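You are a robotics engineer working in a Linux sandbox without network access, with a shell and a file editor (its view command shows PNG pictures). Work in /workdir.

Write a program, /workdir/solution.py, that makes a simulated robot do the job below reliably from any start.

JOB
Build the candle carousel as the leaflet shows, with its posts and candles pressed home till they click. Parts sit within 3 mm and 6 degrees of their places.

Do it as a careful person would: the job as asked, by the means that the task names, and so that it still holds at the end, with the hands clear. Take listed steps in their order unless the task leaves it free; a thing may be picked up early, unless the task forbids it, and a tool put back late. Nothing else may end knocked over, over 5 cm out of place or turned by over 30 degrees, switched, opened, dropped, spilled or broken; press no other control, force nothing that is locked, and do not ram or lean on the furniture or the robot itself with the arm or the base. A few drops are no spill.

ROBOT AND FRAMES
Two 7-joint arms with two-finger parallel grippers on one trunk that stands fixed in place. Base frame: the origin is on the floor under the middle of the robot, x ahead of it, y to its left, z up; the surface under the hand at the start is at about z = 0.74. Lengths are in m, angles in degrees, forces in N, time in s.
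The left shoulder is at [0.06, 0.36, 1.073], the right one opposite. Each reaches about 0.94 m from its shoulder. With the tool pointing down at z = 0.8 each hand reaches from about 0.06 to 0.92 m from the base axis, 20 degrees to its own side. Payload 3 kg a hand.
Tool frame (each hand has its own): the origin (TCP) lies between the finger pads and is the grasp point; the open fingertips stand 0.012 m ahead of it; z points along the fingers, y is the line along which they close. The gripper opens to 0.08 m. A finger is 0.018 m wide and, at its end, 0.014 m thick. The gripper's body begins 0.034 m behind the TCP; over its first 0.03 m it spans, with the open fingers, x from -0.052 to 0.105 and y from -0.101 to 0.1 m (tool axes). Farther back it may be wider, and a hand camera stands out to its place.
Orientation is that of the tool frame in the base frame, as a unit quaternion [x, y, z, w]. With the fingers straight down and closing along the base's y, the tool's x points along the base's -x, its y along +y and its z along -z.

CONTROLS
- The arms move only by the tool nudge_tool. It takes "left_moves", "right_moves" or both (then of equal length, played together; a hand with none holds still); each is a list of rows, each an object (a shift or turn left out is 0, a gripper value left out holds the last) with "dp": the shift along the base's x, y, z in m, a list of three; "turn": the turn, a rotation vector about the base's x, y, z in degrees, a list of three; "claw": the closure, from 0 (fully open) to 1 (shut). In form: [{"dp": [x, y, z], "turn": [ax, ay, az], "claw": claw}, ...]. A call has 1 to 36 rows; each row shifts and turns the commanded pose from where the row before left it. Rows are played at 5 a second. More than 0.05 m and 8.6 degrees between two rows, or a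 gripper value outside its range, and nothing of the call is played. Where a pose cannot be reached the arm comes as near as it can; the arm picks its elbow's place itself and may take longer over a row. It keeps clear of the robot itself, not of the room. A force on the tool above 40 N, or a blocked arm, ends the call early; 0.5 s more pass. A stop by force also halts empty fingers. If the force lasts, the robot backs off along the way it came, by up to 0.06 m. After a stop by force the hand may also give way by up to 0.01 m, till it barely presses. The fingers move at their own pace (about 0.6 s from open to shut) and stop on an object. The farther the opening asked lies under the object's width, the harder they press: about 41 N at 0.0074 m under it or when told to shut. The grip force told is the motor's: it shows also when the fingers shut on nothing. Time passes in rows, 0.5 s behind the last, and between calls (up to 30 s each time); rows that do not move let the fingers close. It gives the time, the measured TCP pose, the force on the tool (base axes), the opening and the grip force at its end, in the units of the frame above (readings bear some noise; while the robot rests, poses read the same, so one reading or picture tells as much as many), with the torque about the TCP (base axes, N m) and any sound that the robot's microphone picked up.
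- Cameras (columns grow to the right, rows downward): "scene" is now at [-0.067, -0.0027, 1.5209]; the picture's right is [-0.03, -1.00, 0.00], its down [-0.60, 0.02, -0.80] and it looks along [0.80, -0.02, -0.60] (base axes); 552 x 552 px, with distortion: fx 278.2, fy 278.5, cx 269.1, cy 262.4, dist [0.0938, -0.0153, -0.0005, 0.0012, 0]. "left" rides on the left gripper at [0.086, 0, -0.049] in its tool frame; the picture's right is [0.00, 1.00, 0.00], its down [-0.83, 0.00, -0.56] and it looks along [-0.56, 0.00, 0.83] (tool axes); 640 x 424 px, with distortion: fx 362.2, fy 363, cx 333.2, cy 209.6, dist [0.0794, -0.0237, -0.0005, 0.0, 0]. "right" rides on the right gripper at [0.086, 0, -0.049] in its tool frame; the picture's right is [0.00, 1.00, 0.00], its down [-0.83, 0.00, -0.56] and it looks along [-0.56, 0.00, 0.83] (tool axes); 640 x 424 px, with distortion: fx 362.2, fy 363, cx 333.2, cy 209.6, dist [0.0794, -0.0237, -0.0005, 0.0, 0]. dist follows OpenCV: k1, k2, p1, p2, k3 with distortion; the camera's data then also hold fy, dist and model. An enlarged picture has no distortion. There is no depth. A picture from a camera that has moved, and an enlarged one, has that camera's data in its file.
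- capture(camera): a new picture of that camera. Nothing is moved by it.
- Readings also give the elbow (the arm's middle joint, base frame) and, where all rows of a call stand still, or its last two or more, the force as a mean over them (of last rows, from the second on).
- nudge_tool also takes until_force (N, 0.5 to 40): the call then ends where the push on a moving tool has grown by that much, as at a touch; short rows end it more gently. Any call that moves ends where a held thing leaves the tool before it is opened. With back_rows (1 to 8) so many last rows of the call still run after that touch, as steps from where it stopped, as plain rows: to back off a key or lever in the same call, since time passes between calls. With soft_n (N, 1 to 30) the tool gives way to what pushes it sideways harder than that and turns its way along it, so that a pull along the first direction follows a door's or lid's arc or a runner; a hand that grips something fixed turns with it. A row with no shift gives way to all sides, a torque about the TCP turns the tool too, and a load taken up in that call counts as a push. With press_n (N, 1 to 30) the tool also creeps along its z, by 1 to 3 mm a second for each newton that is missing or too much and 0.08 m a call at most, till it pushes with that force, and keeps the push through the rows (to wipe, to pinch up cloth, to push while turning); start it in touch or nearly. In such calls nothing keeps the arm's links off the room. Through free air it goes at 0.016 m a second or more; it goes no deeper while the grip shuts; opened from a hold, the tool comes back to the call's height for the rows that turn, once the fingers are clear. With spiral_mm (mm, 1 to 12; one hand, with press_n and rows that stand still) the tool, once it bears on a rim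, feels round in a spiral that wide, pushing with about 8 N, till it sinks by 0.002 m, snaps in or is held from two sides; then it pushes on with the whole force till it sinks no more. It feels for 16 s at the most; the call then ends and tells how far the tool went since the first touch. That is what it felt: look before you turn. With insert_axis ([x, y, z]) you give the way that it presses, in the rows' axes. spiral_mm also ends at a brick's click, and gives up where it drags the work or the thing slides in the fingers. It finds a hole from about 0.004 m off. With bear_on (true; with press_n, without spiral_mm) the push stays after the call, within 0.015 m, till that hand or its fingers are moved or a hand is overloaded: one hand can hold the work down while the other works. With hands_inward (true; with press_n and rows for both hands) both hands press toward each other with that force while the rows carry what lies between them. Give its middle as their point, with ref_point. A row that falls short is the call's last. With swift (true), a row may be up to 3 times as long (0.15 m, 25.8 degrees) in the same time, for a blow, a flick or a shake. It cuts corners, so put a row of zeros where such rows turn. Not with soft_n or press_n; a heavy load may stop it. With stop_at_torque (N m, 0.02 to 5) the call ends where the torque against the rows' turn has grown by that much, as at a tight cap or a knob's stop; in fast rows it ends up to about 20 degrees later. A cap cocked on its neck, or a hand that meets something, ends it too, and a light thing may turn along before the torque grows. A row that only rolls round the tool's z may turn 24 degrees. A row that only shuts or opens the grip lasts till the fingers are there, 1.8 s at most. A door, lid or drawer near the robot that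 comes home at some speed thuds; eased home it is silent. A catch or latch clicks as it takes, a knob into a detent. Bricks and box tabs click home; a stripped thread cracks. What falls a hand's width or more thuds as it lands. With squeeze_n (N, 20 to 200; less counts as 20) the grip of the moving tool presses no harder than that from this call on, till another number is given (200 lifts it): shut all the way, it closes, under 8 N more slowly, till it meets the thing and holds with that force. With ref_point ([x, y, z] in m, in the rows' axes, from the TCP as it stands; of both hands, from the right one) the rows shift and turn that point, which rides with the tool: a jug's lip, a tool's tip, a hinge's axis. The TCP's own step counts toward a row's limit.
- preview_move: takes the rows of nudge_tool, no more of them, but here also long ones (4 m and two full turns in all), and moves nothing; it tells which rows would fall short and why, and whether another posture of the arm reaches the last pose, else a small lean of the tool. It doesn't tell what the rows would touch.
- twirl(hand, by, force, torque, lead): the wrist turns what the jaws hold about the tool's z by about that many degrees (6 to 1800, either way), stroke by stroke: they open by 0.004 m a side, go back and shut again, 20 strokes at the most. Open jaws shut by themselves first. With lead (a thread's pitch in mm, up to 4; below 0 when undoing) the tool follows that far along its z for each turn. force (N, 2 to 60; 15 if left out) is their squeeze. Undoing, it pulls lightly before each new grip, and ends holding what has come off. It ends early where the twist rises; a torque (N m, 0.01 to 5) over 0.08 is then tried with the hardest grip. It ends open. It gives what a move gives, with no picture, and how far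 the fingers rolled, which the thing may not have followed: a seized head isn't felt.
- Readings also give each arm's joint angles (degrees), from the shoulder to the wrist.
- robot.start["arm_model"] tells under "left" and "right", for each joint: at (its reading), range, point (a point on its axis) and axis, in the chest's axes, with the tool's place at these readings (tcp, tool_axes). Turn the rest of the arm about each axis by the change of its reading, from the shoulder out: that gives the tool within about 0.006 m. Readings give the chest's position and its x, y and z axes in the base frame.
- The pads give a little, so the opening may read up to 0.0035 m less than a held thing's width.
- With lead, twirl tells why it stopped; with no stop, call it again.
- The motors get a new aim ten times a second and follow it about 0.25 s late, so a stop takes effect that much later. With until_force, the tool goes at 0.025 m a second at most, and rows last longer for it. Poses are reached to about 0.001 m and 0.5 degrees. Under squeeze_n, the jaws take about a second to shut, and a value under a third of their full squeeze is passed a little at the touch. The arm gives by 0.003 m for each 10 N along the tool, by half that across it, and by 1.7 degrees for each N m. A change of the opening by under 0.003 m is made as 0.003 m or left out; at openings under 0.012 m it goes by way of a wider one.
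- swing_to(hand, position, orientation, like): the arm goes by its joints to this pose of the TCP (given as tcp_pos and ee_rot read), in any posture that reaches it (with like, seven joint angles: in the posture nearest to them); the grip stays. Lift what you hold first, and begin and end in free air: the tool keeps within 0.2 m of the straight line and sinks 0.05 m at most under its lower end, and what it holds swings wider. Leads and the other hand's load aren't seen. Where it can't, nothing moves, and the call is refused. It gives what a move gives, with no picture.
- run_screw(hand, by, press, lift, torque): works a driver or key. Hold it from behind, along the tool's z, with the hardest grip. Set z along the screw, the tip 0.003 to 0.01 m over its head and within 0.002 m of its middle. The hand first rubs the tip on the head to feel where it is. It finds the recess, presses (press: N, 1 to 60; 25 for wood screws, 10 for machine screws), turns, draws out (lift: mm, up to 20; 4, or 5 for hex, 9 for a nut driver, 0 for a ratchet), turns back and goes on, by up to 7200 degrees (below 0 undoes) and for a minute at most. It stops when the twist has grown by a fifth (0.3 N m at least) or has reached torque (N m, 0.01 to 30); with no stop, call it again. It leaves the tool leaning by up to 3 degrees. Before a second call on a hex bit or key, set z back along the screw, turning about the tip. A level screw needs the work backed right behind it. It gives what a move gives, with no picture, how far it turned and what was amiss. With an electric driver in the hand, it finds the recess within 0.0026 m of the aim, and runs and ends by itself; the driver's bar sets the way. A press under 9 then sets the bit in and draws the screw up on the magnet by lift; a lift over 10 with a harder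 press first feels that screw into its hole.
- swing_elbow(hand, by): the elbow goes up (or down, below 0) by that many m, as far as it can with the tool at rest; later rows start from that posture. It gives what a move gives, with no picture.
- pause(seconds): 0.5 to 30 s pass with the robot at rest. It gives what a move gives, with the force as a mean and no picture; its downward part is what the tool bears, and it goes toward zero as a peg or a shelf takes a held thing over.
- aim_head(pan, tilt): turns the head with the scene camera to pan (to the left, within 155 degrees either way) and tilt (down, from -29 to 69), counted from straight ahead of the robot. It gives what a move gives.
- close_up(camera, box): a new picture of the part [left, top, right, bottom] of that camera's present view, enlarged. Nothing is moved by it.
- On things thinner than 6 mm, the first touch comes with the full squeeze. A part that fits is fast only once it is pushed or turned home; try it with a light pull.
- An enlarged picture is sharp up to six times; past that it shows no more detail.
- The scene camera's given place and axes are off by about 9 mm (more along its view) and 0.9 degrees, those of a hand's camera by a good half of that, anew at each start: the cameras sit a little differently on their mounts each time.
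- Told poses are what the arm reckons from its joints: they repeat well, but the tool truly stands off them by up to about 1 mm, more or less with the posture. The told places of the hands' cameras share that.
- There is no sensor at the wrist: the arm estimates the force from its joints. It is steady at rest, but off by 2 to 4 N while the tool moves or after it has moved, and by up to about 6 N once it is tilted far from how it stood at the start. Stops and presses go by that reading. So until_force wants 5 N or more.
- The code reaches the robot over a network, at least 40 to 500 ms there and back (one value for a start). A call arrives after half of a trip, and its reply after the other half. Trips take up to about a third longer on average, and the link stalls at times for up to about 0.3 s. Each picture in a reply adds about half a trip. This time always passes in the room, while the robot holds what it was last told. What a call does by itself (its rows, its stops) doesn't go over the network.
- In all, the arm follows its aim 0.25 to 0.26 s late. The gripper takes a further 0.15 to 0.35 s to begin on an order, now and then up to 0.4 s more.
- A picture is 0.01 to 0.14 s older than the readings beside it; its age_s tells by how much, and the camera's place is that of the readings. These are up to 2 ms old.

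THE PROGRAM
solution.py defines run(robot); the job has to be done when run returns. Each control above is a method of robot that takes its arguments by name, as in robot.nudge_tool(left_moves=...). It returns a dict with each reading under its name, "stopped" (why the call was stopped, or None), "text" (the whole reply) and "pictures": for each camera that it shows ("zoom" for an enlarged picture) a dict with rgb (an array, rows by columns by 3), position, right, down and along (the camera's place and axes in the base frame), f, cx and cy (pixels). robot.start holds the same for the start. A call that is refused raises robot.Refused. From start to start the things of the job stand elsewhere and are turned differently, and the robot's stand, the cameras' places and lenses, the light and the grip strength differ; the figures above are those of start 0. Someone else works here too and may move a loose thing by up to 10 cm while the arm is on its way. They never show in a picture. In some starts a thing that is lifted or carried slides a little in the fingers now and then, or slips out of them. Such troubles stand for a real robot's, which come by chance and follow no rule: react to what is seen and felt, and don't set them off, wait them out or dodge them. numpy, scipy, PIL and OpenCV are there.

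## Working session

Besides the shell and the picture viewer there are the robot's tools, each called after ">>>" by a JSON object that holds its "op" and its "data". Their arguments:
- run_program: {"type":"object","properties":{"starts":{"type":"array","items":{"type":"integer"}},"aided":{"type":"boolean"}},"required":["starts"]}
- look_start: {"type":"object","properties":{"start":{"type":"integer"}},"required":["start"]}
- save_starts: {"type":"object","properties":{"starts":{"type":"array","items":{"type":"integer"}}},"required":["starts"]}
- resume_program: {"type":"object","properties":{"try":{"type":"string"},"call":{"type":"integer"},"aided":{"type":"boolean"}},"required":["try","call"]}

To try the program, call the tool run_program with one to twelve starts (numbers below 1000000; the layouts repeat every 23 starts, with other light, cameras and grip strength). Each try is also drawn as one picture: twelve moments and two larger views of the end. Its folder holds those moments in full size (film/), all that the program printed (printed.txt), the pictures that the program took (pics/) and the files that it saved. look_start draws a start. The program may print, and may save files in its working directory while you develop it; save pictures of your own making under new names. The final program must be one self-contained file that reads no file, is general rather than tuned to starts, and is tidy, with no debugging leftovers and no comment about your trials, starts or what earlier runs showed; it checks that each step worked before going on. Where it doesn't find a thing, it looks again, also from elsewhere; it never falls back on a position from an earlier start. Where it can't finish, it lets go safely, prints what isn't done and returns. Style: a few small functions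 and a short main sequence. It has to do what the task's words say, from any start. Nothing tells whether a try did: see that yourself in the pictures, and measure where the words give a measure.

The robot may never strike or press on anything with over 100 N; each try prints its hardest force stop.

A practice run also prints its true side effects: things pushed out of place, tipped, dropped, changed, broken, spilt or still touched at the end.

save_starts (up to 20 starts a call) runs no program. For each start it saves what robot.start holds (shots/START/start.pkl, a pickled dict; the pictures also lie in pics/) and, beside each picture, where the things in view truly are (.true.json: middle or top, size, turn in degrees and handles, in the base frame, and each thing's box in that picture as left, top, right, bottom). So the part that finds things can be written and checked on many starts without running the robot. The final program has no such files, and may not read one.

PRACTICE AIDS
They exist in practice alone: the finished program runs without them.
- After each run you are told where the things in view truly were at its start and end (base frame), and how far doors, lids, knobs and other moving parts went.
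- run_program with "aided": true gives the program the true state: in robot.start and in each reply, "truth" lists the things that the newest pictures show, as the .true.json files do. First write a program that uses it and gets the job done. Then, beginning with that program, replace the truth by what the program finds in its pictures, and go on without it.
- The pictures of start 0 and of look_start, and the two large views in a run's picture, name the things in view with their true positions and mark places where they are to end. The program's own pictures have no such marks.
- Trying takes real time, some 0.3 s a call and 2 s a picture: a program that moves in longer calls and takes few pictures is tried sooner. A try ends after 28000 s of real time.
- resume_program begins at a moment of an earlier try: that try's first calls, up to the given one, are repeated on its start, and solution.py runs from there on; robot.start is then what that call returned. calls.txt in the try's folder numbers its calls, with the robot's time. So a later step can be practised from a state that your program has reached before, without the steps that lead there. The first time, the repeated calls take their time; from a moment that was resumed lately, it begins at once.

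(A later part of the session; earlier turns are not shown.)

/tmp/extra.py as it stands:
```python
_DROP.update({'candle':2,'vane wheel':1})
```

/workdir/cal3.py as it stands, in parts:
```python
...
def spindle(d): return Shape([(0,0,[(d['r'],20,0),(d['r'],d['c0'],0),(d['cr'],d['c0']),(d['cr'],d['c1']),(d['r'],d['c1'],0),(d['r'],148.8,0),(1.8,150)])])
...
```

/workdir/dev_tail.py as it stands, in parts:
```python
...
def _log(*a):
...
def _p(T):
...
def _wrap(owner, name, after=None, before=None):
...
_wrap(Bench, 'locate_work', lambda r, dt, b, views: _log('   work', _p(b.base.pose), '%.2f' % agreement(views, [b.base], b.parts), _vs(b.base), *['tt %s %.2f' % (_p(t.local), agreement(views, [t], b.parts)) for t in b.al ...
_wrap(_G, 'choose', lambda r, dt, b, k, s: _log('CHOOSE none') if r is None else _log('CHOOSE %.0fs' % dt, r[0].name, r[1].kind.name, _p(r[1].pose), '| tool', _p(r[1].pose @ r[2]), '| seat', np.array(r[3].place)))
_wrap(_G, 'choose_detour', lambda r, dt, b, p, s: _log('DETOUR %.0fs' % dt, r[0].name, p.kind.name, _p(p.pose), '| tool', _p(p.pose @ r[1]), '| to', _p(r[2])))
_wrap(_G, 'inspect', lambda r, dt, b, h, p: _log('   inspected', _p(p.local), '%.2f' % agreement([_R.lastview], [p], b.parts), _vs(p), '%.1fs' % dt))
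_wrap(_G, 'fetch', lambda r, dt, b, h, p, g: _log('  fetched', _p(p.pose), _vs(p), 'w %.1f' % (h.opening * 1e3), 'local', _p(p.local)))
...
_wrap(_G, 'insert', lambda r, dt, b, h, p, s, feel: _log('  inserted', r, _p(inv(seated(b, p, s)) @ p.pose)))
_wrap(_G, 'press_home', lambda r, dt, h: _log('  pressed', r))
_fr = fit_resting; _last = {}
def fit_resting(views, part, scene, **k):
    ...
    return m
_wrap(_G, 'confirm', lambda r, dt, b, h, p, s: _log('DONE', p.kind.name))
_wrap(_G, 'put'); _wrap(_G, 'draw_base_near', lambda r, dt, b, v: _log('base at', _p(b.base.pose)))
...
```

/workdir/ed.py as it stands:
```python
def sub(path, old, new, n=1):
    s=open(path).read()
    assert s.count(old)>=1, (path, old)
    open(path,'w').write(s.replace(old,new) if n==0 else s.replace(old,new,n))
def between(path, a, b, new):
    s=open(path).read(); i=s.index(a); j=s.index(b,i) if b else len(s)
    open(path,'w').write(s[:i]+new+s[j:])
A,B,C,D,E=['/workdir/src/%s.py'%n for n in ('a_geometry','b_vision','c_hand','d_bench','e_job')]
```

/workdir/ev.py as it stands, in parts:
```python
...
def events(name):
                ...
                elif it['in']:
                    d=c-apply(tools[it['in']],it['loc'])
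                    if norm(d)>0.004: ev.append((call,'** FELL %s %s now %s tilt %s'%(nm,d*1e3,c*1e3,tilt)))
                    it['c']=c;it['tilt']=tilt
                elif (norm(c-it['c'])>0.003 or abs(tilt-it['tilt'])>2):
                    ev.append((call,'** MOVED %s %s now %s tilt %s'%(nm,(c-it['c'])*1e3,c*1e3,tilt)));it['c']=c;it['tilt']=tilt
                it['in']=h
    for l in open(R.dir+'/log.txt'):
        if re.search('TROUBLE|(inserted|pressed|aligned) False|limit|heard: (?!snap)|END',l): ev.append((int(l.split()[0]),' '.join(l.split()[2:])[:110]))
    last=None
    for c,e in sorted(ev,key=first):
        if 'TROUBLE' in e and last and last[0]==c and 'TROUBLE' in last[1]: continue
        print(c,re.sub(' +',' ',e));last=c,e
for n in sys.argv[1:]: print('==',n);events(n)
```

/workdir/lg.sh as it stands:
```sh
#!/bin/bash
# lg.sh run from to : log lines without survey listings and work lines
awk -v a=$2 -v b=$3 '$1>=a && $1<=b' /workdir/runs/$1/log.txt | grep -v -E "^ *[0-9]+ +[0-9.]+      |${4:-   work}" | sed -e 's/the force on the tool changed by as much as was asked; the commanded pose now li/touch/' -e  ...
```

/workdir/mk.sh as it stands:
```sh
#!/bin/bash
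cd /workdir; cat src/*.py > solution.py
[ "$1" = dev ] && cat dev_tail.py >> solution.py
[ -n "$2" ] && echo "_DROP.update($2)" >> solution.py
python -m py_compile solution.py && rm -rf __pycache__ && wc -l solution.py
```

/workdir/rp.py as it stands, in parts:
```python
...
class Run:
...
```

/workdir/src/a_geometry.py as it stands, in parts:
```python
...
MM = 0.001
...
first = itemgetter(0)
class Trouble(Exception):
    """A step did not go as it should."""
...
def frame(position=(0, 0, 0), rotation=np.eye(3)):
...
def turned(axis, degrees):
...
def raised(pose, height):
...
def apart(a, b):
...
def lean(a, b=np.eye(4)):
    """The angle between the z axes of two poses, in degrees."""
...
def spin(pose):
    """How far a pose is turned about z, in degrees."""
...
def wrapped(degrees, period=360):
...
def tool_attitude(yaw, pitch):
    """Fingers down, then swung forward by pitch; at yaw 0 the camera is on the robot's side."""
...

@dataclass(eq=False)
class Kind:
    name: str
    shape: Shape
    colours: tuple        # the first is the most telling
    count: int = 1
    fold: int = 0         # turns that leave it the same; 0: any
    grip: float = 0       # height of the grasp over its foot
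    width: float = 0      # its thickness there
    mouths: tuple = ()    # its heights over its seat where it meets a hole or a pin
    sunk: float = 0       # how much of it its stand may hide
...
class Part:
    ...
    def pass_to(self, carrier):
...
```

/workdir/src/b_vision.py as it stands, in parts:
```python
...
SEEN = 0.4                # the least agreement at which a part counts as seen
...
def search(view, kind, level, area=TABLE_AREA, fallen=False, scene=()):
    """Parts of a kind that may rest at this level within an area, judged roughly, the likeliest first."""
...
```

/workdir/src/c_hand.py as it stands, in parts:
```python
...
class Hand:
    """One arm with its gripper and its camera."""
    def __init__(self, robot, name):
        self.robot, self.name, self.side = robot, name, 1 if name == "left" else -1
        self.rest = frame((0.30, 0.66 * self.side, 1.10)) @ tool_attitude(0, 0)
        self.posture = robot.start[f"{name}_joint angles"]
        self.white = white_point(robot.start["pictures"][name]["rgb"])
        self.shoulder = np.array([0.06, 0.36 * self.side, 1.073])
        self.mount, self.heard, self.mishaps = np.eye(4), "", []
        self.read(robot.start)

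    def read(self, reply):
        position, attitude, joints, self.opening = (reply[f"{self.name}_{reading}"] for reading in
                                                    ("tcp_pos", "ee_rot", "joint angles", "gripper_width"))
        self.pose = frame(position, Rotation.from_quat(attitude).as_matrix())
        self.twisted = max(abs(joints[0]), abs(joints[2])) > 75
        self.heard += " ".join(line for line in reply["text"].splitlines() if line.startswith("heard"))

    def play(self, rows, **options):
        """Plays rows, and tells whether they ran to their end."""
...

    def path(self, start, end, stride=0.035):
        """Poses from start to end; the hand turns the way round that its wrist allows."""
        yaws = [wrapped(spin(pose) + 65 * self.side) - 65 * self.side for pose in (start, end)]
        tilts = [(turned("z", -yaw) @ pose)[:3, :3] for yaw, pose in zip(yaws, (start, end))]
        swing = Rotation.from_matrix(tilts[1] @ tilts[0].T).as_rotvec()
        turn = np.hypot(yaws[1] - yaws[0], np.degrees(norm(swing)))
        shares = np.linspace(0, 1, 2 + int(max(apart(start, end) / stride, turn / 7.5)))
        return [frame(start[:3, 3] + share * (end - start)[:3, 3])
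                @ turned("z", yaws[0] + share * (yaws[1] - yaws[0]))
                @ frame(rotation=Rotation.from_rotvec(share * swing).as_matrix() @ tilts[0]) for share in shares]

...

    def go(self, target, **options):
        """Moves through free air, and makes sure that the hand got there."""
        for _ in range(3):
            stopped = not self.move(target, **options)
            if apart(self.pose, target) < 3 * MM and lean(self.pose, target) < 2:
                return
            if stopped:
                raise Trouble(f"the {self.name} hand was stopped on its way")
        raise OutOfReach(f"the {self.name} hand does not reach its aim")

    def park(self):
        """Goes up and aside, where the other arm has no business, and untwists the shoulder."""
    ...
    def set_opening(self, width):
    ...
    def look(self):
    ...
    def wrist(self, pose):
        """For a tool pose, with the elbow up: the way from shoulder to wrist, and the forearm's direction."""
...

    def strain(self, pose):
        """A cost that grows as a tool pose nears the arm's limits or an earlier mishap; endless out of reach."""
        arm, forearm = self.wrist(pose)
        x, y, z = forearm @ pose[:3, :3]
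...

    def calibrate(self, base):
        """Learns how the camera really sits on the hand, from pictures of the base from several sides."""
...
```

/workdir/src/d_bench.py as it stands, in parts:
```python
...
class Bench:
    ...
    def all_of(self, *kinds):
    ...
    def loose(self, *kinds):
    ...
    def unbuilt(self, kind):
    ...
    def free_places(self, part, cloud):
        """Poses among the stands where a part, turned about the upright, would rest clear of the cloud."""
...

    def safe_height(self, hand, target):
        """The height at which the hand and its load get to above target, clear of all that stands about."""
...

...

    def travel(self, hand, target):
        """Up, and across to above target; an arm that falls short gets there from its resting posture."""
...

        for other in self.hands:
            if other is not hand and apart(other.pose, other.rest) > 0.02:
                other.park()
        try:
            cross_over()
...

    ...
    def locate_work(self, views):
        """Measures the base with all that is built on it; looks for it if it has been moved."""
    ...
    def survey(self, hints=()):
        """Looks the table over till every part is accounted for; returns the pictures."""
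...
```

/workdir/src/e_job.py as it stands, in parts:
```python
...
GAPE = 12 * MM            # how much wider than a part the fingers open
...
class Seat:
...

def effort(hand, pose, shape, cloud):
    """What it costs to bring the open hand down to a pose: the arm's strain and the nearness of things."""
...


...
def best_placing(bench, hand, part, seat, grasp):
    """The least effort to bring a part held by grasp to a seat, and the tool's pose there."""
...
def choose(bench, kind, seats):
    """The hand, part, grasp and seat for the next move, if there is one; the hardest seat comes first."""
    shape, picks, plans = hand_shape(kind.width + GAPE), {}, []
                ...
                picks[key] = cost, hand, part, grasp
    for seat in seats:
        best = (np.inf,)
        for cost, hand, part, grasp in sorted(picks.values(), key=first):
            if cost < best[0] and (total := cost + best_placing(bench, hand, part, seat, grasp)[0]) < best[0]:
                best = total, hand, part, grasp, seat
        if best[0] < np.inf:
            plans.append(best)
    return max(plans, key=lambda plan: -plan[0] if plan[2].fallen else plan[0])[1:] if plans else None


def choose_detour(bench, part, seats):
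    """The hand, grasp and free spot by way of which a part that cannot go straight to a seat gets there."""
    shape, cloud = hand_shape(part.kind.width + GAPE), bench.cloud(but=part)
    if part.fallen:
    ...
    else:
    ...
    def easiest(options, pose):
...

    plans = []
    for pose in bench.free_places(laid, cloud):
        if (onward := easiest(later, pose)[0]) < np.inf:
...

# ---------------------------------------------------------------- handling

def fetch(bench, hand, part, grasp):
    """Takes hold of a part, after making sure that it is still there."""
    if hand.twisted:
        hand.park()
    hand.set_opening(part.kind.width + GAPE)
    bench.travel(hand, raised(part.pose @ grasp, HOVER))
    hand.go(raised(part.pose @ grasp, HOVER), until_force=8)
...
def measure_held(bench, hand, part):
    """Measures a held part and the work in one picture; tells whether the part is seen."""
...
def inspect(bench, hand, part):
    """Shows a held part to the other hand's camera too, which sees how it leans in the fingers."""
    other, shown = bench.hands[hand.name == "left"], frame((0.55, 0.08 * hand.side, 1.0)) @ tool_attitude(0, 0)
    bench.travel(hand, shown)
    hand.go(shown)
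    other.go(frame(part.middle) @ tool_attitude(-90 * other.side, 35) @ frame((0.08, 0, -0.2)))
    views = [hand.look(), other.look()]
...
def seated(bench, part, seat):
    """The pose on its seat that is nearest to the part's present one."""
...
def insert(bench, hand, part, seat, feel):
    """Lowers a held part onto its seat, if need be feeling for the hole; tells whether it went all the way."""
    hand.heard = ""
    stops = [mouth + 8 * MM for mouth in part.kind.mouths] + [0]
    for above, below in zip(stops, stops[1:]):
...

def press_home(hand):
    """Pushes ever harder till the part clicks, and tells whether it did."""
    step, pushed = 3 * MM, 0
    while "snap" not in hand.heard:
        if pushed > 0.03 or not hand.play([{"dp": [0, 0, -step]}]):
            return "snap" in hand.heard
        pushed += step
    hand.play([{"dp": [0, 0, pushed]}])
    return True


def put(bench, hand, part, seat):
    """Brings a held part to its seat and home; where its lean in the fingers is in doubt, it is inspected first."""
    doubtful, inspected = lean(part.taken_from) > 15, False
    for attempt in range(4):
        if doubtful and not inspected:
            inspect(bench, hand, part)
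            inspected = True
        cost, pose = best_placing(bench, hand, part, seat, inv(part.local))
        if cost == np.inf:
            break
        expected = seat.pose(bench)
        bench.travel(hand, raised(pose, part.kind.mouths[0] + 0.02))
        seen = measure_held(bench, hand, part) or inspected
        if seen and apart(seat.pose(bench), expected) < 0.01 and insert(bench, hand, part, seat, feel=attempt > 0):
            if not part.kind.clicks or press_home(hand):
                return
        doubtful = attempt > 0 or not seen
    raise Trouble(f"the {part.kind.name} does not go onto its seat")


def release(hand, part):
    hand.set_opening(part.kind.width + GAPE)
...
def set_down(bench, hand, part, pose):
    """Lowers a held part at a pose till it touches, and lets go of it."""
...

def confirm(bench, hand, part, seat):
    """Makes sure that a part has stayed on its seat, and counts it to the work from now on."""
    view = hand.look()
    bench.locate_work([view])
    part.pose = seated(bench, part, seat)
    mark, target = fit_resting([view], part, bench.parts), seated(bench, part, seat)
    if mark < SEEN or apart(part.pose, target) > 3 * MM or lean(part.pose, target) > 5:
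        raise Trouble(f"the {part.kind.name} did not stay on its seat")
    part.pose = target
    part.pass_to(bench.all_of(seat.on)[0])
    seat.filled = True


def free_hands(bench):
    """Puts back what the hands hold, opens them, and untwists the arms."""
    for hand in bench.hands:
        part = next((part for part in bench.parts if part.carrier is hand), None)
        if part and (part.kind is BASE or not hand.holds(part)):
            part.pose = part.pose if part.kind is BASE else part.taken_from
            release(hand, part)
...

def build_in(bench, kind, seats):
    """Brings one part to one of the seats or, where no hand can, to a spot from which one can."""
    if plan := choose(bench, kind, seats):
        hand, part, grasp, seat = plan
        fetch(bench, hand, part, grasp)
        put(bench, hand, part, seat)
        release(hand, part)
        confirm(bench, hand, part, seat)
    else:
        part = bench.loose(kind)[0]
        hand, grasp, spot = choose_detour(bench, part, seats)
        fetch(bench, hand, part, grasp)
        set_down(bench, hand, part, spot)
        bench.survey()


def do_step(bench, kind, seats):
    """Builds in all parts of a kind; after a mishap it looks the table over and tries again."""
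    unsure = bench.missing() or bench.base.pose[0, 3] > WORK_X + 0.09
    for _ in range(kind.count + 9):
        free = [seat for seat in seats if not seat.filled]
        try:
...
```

```bash
cd /workdir && cat > /tmp/e3.py <<'EOF'
from ed import *
between(C,"    def path(self, start, end","    def go(self, target",'''    def path(self, start, end, stride=0.035, step=7.5):
        """Poses from start to end; the hand turns the way round that its wrist allows."""
        yaw, turn = spin(start), wrapped(spin(end) - spin(start))
        if abs(turn) > 45:
            rolled = self.roll(end) - self.roll(start)
            turn = rolled + wrapped(turn - rolled)
        tilts = [(turned("z", -spin(pose)) @ pose)[:3, :3] for pose in (start, end)]
        swing = Rotation.from_matrix(tilts[1] @ tilts[0].T).as_rotvec()
        rows = 1 + int(max(apart(start, end) / stride, np.hypot(turn, np.degrees(norm(swing))) / step))
        return [frame(start[:3, 3] + share * (end - start)[:3, 3]) @ turned("z", yaw + share * turn)
                @ frame(rotation=Rotation.from_rotvec(share * swing).as_matrix() @ tilts[0])
                for share in np.linspace(0, 1, rows + 1)]

    def can_follow(self, stops):
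        """Whether the robot's preview finds every pose on the way through these stops in reach."""
        poses = [self.pose]
        for stop in stops:
            poses += self.path(poses[-1], stop, stride=0.25, step=30)[1:]
        with suppress(self.robot.Refused):
            return "fall short" not in self.robot.preview_move(**{f"{self.name}_moves": rows_along(poses)})["text"]
        return False

    def move(self, target, stride=0.035, **options):
        return self.play(rows_along(self.path(self.pose, target, stride)), **options)

''')
sub(C,'''@dataclass
class Body:''','''def rows_along(poses):
    return [{"dp": (b - a)[:3, 3].tolist(),
             "turn": Rotation.from_matrix(b[:3, :3] @ a[:3, :3].T).as_rotvec(degrees=True).tolist()}
            for a, b in zip(poses, poses[1:])]


@dataclass
class Body:''')
between(C,"    def strain(self, pose):","    def calibrate(",'''    def roll(self, pose):
        """How far the last joint stands from the middle of its range, counted like the tool's yaw."""
        x, y, _ = self.wrist(pose)[1] @ pose[:3, :3]
        return wrapped(45 * self.side - np.degrees(np.arctan2(y, -x)))

    def strain(self, pose):
        """A cost that grows as a tool pose nears the arm's limits or earlier mishaps; endless out of reach."""
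        arm, forearm = self.wrist(pose)
        bend, tilt = np.degrees(np.arccos(forearm @ pose[:3, 2])), 180 - lean(pose)
        across = max(0.6 - self.side * pose[1, 3], 0)
        repeats = sum(norm((pose - bad)[:2, 3]) < 0.03 and norm((pose - bad)[:3, :3]) < 0.6 for bad in self.mishaps)
        if norm(arm) > 0.712 or bend < 8 or tilt > 60 or across > 1.02 or repeats > 2:
            return np.inf
        roll = abs(self.roll(pose))
        return np.inf if roll > 133 else ((max(norm(arm) - 0.62, 0) / 0.05) ** 3 + (max(35 - bend, 0) / 12) ** 2
                                          + (roll / 110) ** 6 + (tilt / 20) ** 2 + 2 * across ** 2 + 3 * repeats)

''')
sub(C,'''        self.posture =''','''        self.showing = frame((0.55, 0.08 * self.side, 1.0)) @ tool_attitude(0, 0)
        self.posture =''')
sub(C,'''        self.mount, self.heard, self.mishaps = np.eye(4), "", []''','''        self.mount, self.clicked, self.mishaps = np.eye(4), False, []''')
sub(C,'''        self.heard += " ".join(line for line in reply["text"].splitlines() if line.startswith("heard"))''',
'''        self.clicked |= any(line.startswith("heard") and "snap" in line for line in reply["text"].splitlines())''')

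sub(E,'''def effort(hand, pose''','''@dataclass
class Move:
    hand: Hand
    part: Part
    grasp: np.ndarray     # the tool's pose in the part's frame
    goal: np.ndarray      # the tool's pose where it lets go
    seat: Seat = None     # None: the part is only set down elsewhere


def effort(hand, pose''')
between(E,"    for seat in seats:\n        best = (np.inf,)","def choose_detour",'''    for seat in seats:
        least, move = np.inf, None
        for cost, hand, part, grasp in sorted(picks.values(), key=first):
            if cost < least:
                further, goal = best_placing(bench, hand, part, seat, grasp)
                if cost + further < least:
                    least, move = cost + further, Move(hand, part, grasp, goal, seat)
        if move:
            plans.append((least if move.part.fallen else -least, move))
    return min(plans, key=first)[1] if plans else None


''')
sub(E,'''    """The hand, part, grasp and seat for the next move, if there is one; the hardest seat comes first."""''',
'''    """The best move of a part of this kind to a seat, if there is one; the hardest seat comes first."""''')
sub(E,'''    """The hand, grasp and free spot by way of which a part that cannot go straight to a seat gets there."""''',
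'''    """For a part that cannot go straight to a seat: the best move to a free spot from which it can."""''')
between(E,"    plans = []\n    for pose in bench.free_places","# ---------------------------------------------------------------- handling",'''    least, move = np.inf, None
    for pose in bench.free_places(laid, cloud):
        if (onward := easiest(later, pose)[0] + 5 * apart(pose, part.pose)) < least:
            cost, hand, grasp = easiest(now, pose)
            if cost + onward < least:
                least, move = cost + onward, Move(hand, part, grasp, pose @ grasp)
    return move


def rehearse(move):
    """Whether the arm can make a whole move, by the robot's preview."""
    hand, pick = move.hand, move.part.pose @ move.grasp
    if hand.twisted:
        hand.park()
    shown = [hand.showing] if move.seat and move.part.fallen else []
    return hand.can_follow([raised(pick, 0.12), pick, raised(pick, 0.12), *shown, raised(move.goal, 0.12), move.goal])


def plan_move(bench, kind, seats):
    """The best next move that stands its rehearsal; failing that, the best of all."""
    mishaps, moves = [hand.mishaps for hand in bench.hands], []
    for _ in range(8):
        move = choose(bench, kind, seats) or choose_detour(bench, bench.loose(kind)[0], seats)
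        if not move:
            break
        if rehearse(move):
            moves.insert(0, move)
            break
        moves.append(move)
        move.hand.mishaps = move.hand.mishaps + [move.part.pose @ move.grasp, move.goal]
    bench.hands[0].mishaps, bench.hands[1].mishaps = mishaps
    if not moves:
        raise Trouble(f"no hand can bring a {kind.name} to its seat")
    return moves[0]


''')
sub(E,'''    if hand.twisted:
        hand.park()
    hand.set_opening(part.kind.width + GAPE)
    bench.travel''','''    hand.set_opening(part.kind.width + GAPE)
    bench.travel''')
sub(E,'''    other, shown = bench.hands[hand.name == "left"], frame((0.55, 0.08 * hand.side, 1.0)) @ tool_attitude(0, 0)
    bench.travel(hand, shown)
    hand.go(shown)
''','''    other = bench.hands[hand.name == "left"]
    bench.travel(hand, hand.showing)
    hand.go(hand.showing)
''')
sub(E,'''    hand.heard = ""
''','')
between(E,"def press_home(hand):","def release(",'''def press_home(hand):
    """Pushes ever harder till the part clicks, and eases off again."""
    start = hand.pose
    for _ in range(10):
        if hand.clicked or not hand.play([{"dp": [0, 0, -3 * MM]}]):
            break
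    hand.move(start)


def put(bench, hand, part, seat):
    """Brings a held part to its seat and home; where its lean in the fingers is in doubt, it is inspected first."""
    doubtful, inspected, hand.clicked = lean(part.taken_from) > 15, False, False
    for attempt in range(4):
        if doubtful and not inspected:
            inspect(bench, hand, part)
            inspected = True
        cost, pose = best_placing(bench, hand, part, seat, inv(part.local))
        if cost == np.inf:
            break
        expected = seat.pose(bench)
        bench.travel(hand, raised(pose, part.kind.mouths[0] + 0.02))
        seen = measure_held(bench, hand, part) or inspected
        down = seen and apart(seat.pose(bench), expected) < 0.01 and insert(bench, hand, part, seat, feel=attempt > 0)
        if down and part.kind.clicks:
            press_home(hand)
        if hand.clicked if part.kind.clicks else down:
            return
        doubtful = attempt > 0 or not seen
    raise Trouble(f"the {part.kind.name} does not go onto its seat")


''')
between(E,"def confirm(","def free_hands",'''def confirm(bench, hand, part, seat):
    """Makes sure that a part which gives no click has stayed on its seat."""
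    view = hand.look()
    with suppress(Trouble):
        bench.locate_work([view])
    part.pose = seated(bench, part, seat)
    mark, target = fit_resting([view], part, bench.parts), seated(bench, part, seat)
    if mark < SEEN or apart(part.pose, target) > 3 * MM or lean(part.pose, target) > 5:
        raise Trouble(f"the {part.kind.name} did not stay on its seat")


''')
between(E,"def build_in(","def do_step",'''def build_in(bench, kind, seats):
    """Brings one part to one of the seats or, where no hand can, to a spot from which one can."""
    move = plan_move(bench, kind, seats)
    hand, part, seat = move.hand, move.part, move.seat
    fetch(bench, hand, part, move.grasp)
    if seat is None:
        set_down(bench, hand, part, move.goal @ inv(move.grasp))
        bench.survey()
        return
    put(bench, hand, part, seat)
    release(hand, part)
    if not kind.clicks:
        confirm(bench, hand, part, seat)
    part.pose, seat.filled = seated(bench, part, seat), True
    part.pass_to(bench.all_of(seat.on)[0])


''')
sub(E,"    for _ in range(kind.count + 9):\n","    for hand in bench.hands:\n        hand.mishaps = []\n    for _ in range(kind.count + 12):\n")
T='/workdir/dev_tail.py'
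between(T,"_wrap(_G, 'choose',","_wrap(_G, 'inspect'","""_wrap(_G, 'rehearse', lambda r, dt, m: _log('CHOOSE' if m.seat else 'DETOUR', r, m.hand.name, m.part.kind.name, _p(m.part.pose), '| tool', _p(m.part.pose @ m.grasp), '| to', _p(m.goal), '' if r else _LOG[-1][2]['text'][:150]))
_wrap(_G, 'plan_move')
""")
sub(T,"_log('  pressed', r)","_log('  pressed', h.clicked)")
sub(T,"_wrap(_G, 'confirm', lambda r, dt, b, h, p, s: _log('DONE', p.kind.name))","_wrap(_G, 'confirm'); _wrap(_G, 'build_in', lambda r, dt, b, k, s: _log('DONE', k.name, 'left:', b.unbuilt(k)))")
EOF
PYTHONPATH=/workdir python /tmp/e3.py && ./mk.sh dev && cat > /tmp/t_roll.py <<'EOF'
import sys,types; sys.path.insert(0,'/workdir')
from rp import *
for name in ('024_start25','024_start32','024_start24'):
    R=Run(name);hs=[Hand(types.SimpleNamespace(start=R.start),n) for n in('left','right')];E=[]
    for n,k,o in R.log:
        for h in hs:
            if h.name+'_moves' in k:
                h.read(o);j=o[h.name+'_joint angles']
                if j[5]>0:E.append((h.side,h.roll(h.pose),j[6],spin(h.pose)))
    E=np.array(E)
    for s in (1,-1):
        e=E[E[:,0]==s];d=e[:,1]-s*(e[:,2]+45);d2=e[:,1]-s*(e[:,2]-45*1);print(name,s,'roll range',e[:,1].min().round(),e[:,1].max().round(),np.polyfit(e[:,2],e[:,1],1),np.percentile(e[:,1]-np.polyval(np.polyfit(e[:,2],e[:,1],1),e[:,2]),[0,5,95,100]),np.corrcoef(e[:,1],wrapped(e[:,3]+65*s))[0,1])
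print(R.start['arm_model']['right']['range'])
EOF
python /tmp/t_roll.py
```

```text
1426 solution.py
024_start25 1 roll range -85.0 112.0 [ 1.1 43. ] [-20.5 -15.4   6.7  10.3] 0.873856503851478
024_start25 -1 roll range -133.0 113.0 [ -1. -47.] [-27.7 -23.7  24.3  33.7] 0.8950879734903936
024_start32 1 roll range -114.0 133.0 [ 1.  46.2] [-16.2 -10.4   6.   12.8] 0.9182362933762764
024_start32 -1 roll range -117.0 87.0 [ -1.  -46.2] [-16.8 -16.   18.2  45.3] 0.818051298539428
024_start24 1 roll range -96.0 129.0 [ 0.9 42.1] [-43.6 -20.9  14.1  21.6] 0.8707128328752431
024_start24 -1 roll range -129.0 38.0 [ -1.2 -42.2] [-11.6  -4.1   7.   11.3] 0.4936196883835741
[[-164.0, 164.0], [-99.0, 99.0], [-164.0, 164.0], [6.0, 174.0], [-164.0, 164.0], [-33.0, 179.0], [-209.0, 119.0]]
```

```bash
cd /workdir && cat > /tmp/e4.py <<'EOF'
from ed import *
between(E,"def press_home(hand):","def put(",'''def press_home(hand):
    """Pushes ever harder till the part clicks, then takes the push back."""
    pushed = 0
    while not hand.clicked and pushed < 0.03:
        pushed += 3 * MM
        if not hand.play([{"dp": [0, 0, -3 * MM]}]):
            return
    hand.play([{"dp": [0, 0, pushed]}])


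''')
EOF
PYTHONPATH=/workdir python /tmp/e4.py && cat t_fill.py | head -50; python mkres.py 024_start24 354
```

```text
from rp import *
import re
def fill(views,part,scene):
    hits=[]
    for view in views:
        pts=apply(part.pose,part.shape.cloud[part.shape.cloud[:,2]>=(0 if part.fallen else part.kind.sunk)])
        pts=pts[view.shows(pts,[o for o in scene if o is not part])]
        hits.extend(view.lookup(view.tint(part.kind.colours),view.pixels(pts)))
    return np.mean(hits) if hits else 0
for name in sys.argv[1:]:
    R=Run(name);cs=list(R.views)
    for l in open(R.dir+'/log.txt'):
        if m:=re.match(r' *(\d+) +[\d.]+ survey (\d+) views',l):
            c,n=int(m[1]),int(m[2]);calls=[k for k in cs if k<=c][-n:];nxt=[k for k in cs if k>c]
            if not nxt: continue
            views=[R.view(k)[0] for k in calls];parts=R.view(nxt[0])[1]
            res=sorted((round(fill(views,p,parts),2),round(agreement(views,[p],parts),2),p.kind.name,int(norm(vs(views[-1],p))<15 or min(np.nan_to_num(norm(vs(v,p)),nan=99) for v in views)<15),round(sum(v.outline(p,parts)[3] for v in views),1)) for p in parts if p.carrier is None and p.kind is not BASE)
            print(name,c,[tuple(map(lambda x:x if isinstance(x,str) else float(x),r)) for r in res[:2]+[r for r in res[2:] if not r[3]]])
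1427 solution.py
```

>>> {"op": "resume_program", "data": {"try": "024_start24", "call": 354, "aided": true}}

```text
start 24: the program ran to its end; ended at 1075 s after 319 calls; force stops 0; side effects: none; picture: runs/027_start24/film.png
truly, at the start (base frame, m): carousel base middle [0.77, 0.015, 0.758], turned -90.0 degrees; carousel turntable middle [0.733, 0.202, 0.761], turned -7.0 degrees; wooden snowman middle [0.705, 0.286, 0.773], turned -149.0 degrees; wooden fir middle [0.811, 0.331, 0.773], turned -89.0 degrees; wooden fir middle [0.825, 0.388, 0.773], turned 71.0 degrees; top cross middle [0.721, 0.384, 0.758], turned 93.0 degrees; brass spindle middle [0.628, 0.192, 0.821], turned -90.0 degrees; vane wheel middle [0.783, -0.233, 0.769], turned -61.0 degrees; turned post middle [0.865, 0.38, 0.804], turned -90.0 degrees; turned post middle [0.865, 0.32, 0.804], turned -90.0 degrees; turned post middle [0.865, 0.26, 0.804], turned -90.0 degrees; turned post middle [0.865, 0.2, 0.804], turned -90.0 degrees; slim candle middle [0.615, -0.17, 0.781], turned -90.0 degrees; slim candle middle [0.615, -0.23, 0.781], turned -90.0 degrees; slim candle middle [0.615, -0.29, 0.781], turned -90.0 degrees; slim candle middle [0.615, -0.35, 0.781], turned -90.0 degrees
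truly, at the end (base frame, m): carousel base middle [0.66, 0.014, 0.758], turned -89.0 degrees; carousel turntable middle [0.66, 0.013, 0.779], turned -73.0 degrees; wooden snowman middle [0.667, 0.043, 0.797], turned -141.0 degrees; wooden fir middle [0.682, -0.008, 0.797], turned -117.0 degrees; wooden fir middle [0.63, 0.004, 0.797], turned -34.0 degrees; top cross middle [0.66, 0.014, 0.877], turned 91.0 degrees; brass spindle middle [0.66, 0.013, 0.851], turned -120.0 degrees; vane wheel middle [0.66, 0.013, 0.931], turned 0.0 degrees; turned post middle [0.614, -0.033, 0.819], turned -162.0 degrees; turned post middle [0.707, -0.033, 0.819], turned -162.0 degrees; turned post middle [0.613, 0.06, 0.819], turned -178.0 degrees; turned post middle [0.706, 0.061, 0.819], turned 20.0 degrees; slim candle middle [0.746, 0.014, 0.798], turned 147.0 degrees; slim candle middle [0.659, 0.1, 0.798], turned -121.0 degrees; slim candle middle [0.574, 0.013, 0.798], turned -45.0 degrees; slim candle middle [0.661, -0.072, 0.798], turned -103.0 degrees
Trying again: the post is not where it was.
built
```

```bash
cd /workdir && ./lg.sh 027_start24 0 130 "   work|aligned True" | cut -c1-260 | head -60; grep -E "CHOOSE|DETOUR" runs/027_start24/log.txt | cut -c1-300 | grep False
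```

```text
 2 572.9 CHOOSE True left post [864.6 199. 745.9] lean 0.2 spin -0 | tool [864.5 199.3 833.9] lean 159.9 spin -15 | to [707.3 60.7 848.5] lean 160.1 spin -105 
 11 589.2 rest post moved [ 2.2 0.2 -0.8] lean 0.1 0.05 vs truth [94.7 49.2 49.6]
 11 589.2 TROUBLE in fetch the post is not where it was
 11 589.2 TROUBLE in build_in the post is not where it was
 32 615.2 survey 4 views 80s
 32 615.2 base at [660.4 13.7 739.8] lean 0.1 spin 0
 33 615.2 DETOUR True left post [802.3 99.2 750.4] lean 86.6 spin 120 | tool [778.6 139.5 754.2] lean 176.6 spin -60 | to [614.3 369.7 757.2] lean 180.0 spin -60 
 42 662.5 rest post moved [-0.9 0.7 0.2] lean 86.6 0.84 vs truth [-0.6 -0. 0.1]
 44 666.4 -> row 2 (left hand): touch [] [0.778, 0.1399, 0.758] [-0.1, -0.5, 0.3] 0.0282
 45 667.6 fetched [801.4 99.9 750.6] lean 86.6 spin 121 vs truth [-0.6 1. 0.1] w 14.7 local [-46.7 -0.3 4.7] lean 90.1 spin 180
 48 678.7 -> row 5 (left hand): touch [] [0.6145, 0.3702, 0.761] [0.6, -0.4, -0.1] 0.0147
 71 705.8 survey 4 views 3s
 71 705.8 DONE post left: 1
 72 705.8 CHOOSE True left post [639. 328.5 756.8] lean 90.1 spin 120 | tool [595.2 404.8 762.5] lean 129.9 spin 120 | to [708.4 65.8 847.7] lean 140.0 spin -105 
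 81 722.4 rest post moved [-0. 0.2 0.2] lean 90.5 0.74 vs truth [0. 0.5 0.5]
 84 727.1 fetched [639. 328.6 757. ] lean 90.5 spin 120 vs truth [ 0. -0.5 0.5] w 15.0 local [52. 0.5 72. ] lean 140.1 spin 0
 92 740.4 inspected [51.6 0.2 72.3] lean 140.5 spin 1 0.83 vs truth [ 0. 0.2 -0.4] 0.2s
 99 752.2 held [51.4 0.2 71.7] lean 140.3 spin 1 0.67 w 15.0 vs truth [0.5 0.4 0.2] 0.4s
 102 759.1 held [52.5 -0.1 72.3] lean 140.1 spin 1 0.76 w 15.0 vs truth [-0.5 0.8 0.1] 0.4s
 104 762.1 -> row 1 (left hand): touch [] [0.7087, 0.0663, 0.8502] [-0.6, 0.4, 1.4] 0.015
 104 762.1 inserted True [0.2 0.4 1.2] lean 0.1 spin -0
 108 765.2 -> ['heard: snap'] [0.71, 0.0663, 0.8486] [-5.2, 2.3, 22.9] 0.015
 109 766.0 pressed True
 111 768.3 DONE post left: 0
 112 768.3 CHOOSE True left cross [721.7 383.5 745.8] lean 0.1 spin 49 | tool [721.7 383.5 769.8] lean 179.9 spin -56 | to [660.5 14. 889.1] lean 179.9 spin -60 
 118 779.8 rest cross moved [ 0.1 -0.1 0.4] lean 0.1 0.87 vs truth [-0.3 0.5 0.2]
 121 784.5 fetched [721.8 383.4 746.2] lean 0.1 spin 49 vs truth [-0.3 0.5 0.2] w 27.2 local [-0. 0.2 23.7] lean 179.9 spin -105
 125 789.9 held [ 0.5 -0.2 24. ] lean 179.6 spin -105 0.79 w 27.2 vs truth [-0.3 0.3 -0.5] 0.5s
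 128 793.4 held [ 0.4 -0.3 23.9] lean 179.7 spin -105 0.81 w 27.2 vs truth [-0.3 0.1 -0.1] 0.5s
 184  848.0 CHOOSE False right candle [ 614.7 -170.4  744.7] lean 0.0 spin 0 | tool [ 614.7 -170.4  800.7] lean 180.0 spin 60 | to [746.6  14.1 819.4] lean 179.9 spin -180 right hand would fall short: row 8, 9, 10, 11 (row 8: the arm would meet the other arm; short by 0.019 m and 10.0 degrees; no cl
 238  950.0 CHOOSE False right candle [ 614.4 -350.3  745.4] lean 0.0 spin 0 | tool [ 614.4 -350.3  801.4] lean 170.0 spin 105 | to [574.5  13.4 819.3] lean 170.0 spin 0 right hand would fall short: row 10, 11 (row 10: the arm would meet the other arm; short by 0.036 m and 11.0 degrees; another post
 239  950.0 CHOOSE False right candle [ 614.6 -290.4  745.4] lean 0.0 spin 0 | tool [ 614.6 -290.4  801.4] lean 170.0 spin 105 | to [574.5  13.4 819.3] lean 170.0 spin 0 right hand would fall short: row 10, 11 (row 10: the arm would meet the other arm; short by 0.035 m and 12.0 degrees; another post
 240  950.0 CHOOSE False right candle [ 614.6 -290.4  745.4] lean 0.0 spin 0 | tool [ 614.6 -290.4  801.4] lean 170.0 spin 135 | to [574.5  13.4 819.3] lean 170.0 spin 0 right hand would fall short: row 12, 13 (row 12: the arm would meet the other arm; short by 0.032 m and 14.0 degrees; another post
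```

```bash
cd /workdir && cat > /tmp/e5.py <<'EOF'
from ed import *
sub(D,'''        for other in self.hands:
            if other is not hand and apart(other.pose, other.rest) > 0.02:
                other.park()
        try:''','''        self.make_way(hand)
        try:''')
sub(D,'''    def safe_height(''','''    def other(self, hand):
        return self.hands[hand is self.hands[0]]

    def make_way(self, hand):
        other = self.other(hand)
        if apart(other.pose, other.rest) > 0.02:
            other.park()

    def safe_height(''')
sub(E,'''    other = bench.hands[hand.name == "left"]
''','''    other = bench.other(hand)
''')
sub(E,"def rehearse(move):","def rehearse(bench, move):")
sub(E,"if rehearse(move):","if rehearse(bench, move):")
sub(E,'''    if hand.twisted:
        hand.park()
    shown =''','''    bench.make_way(hand)
    if hand.twisted:
        hand.park()
    shown =''')
sub('/workdir/dev_tail.py',"lambda r, dt, m: _log('CHOOSE'","lambda r, dt, b, m: _log('CHOOSE'")
sub('/workdir/ev.py',"TROUBLE|(inserted","TROUBLE|(CHOOSE|DETOUR) False|DETOUR|(inserted")
sub('/workdir/ev.py',"' '.join(l.split()[2:])[:110]","re.sub(r'\\[[^|]*lean[^|]*\\|','',' '.join(l.split()[2:]))[:230]")
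sub('/workdir/ev.py',"        print(c,re.sub","        if re.search(r'(SLID|FELL) carousel (turntable|base).*(z 7[578]|7[78]\\d\\.\\] tilt)|SLID brass spindle.*tilt [34]->[01]|MOVED .* \\[ *-?[0-4]\\. +-?[0-4]\\. +-?[0-4]\\.\\] .*tilt [0-7]$|heard: thud',e): continue\n        print(c,re.sub")
EOF
PYTHONPATH=/workdir python /tmp/e5.py && ./mk.sh dev
```

```text
1434 solution.py
```

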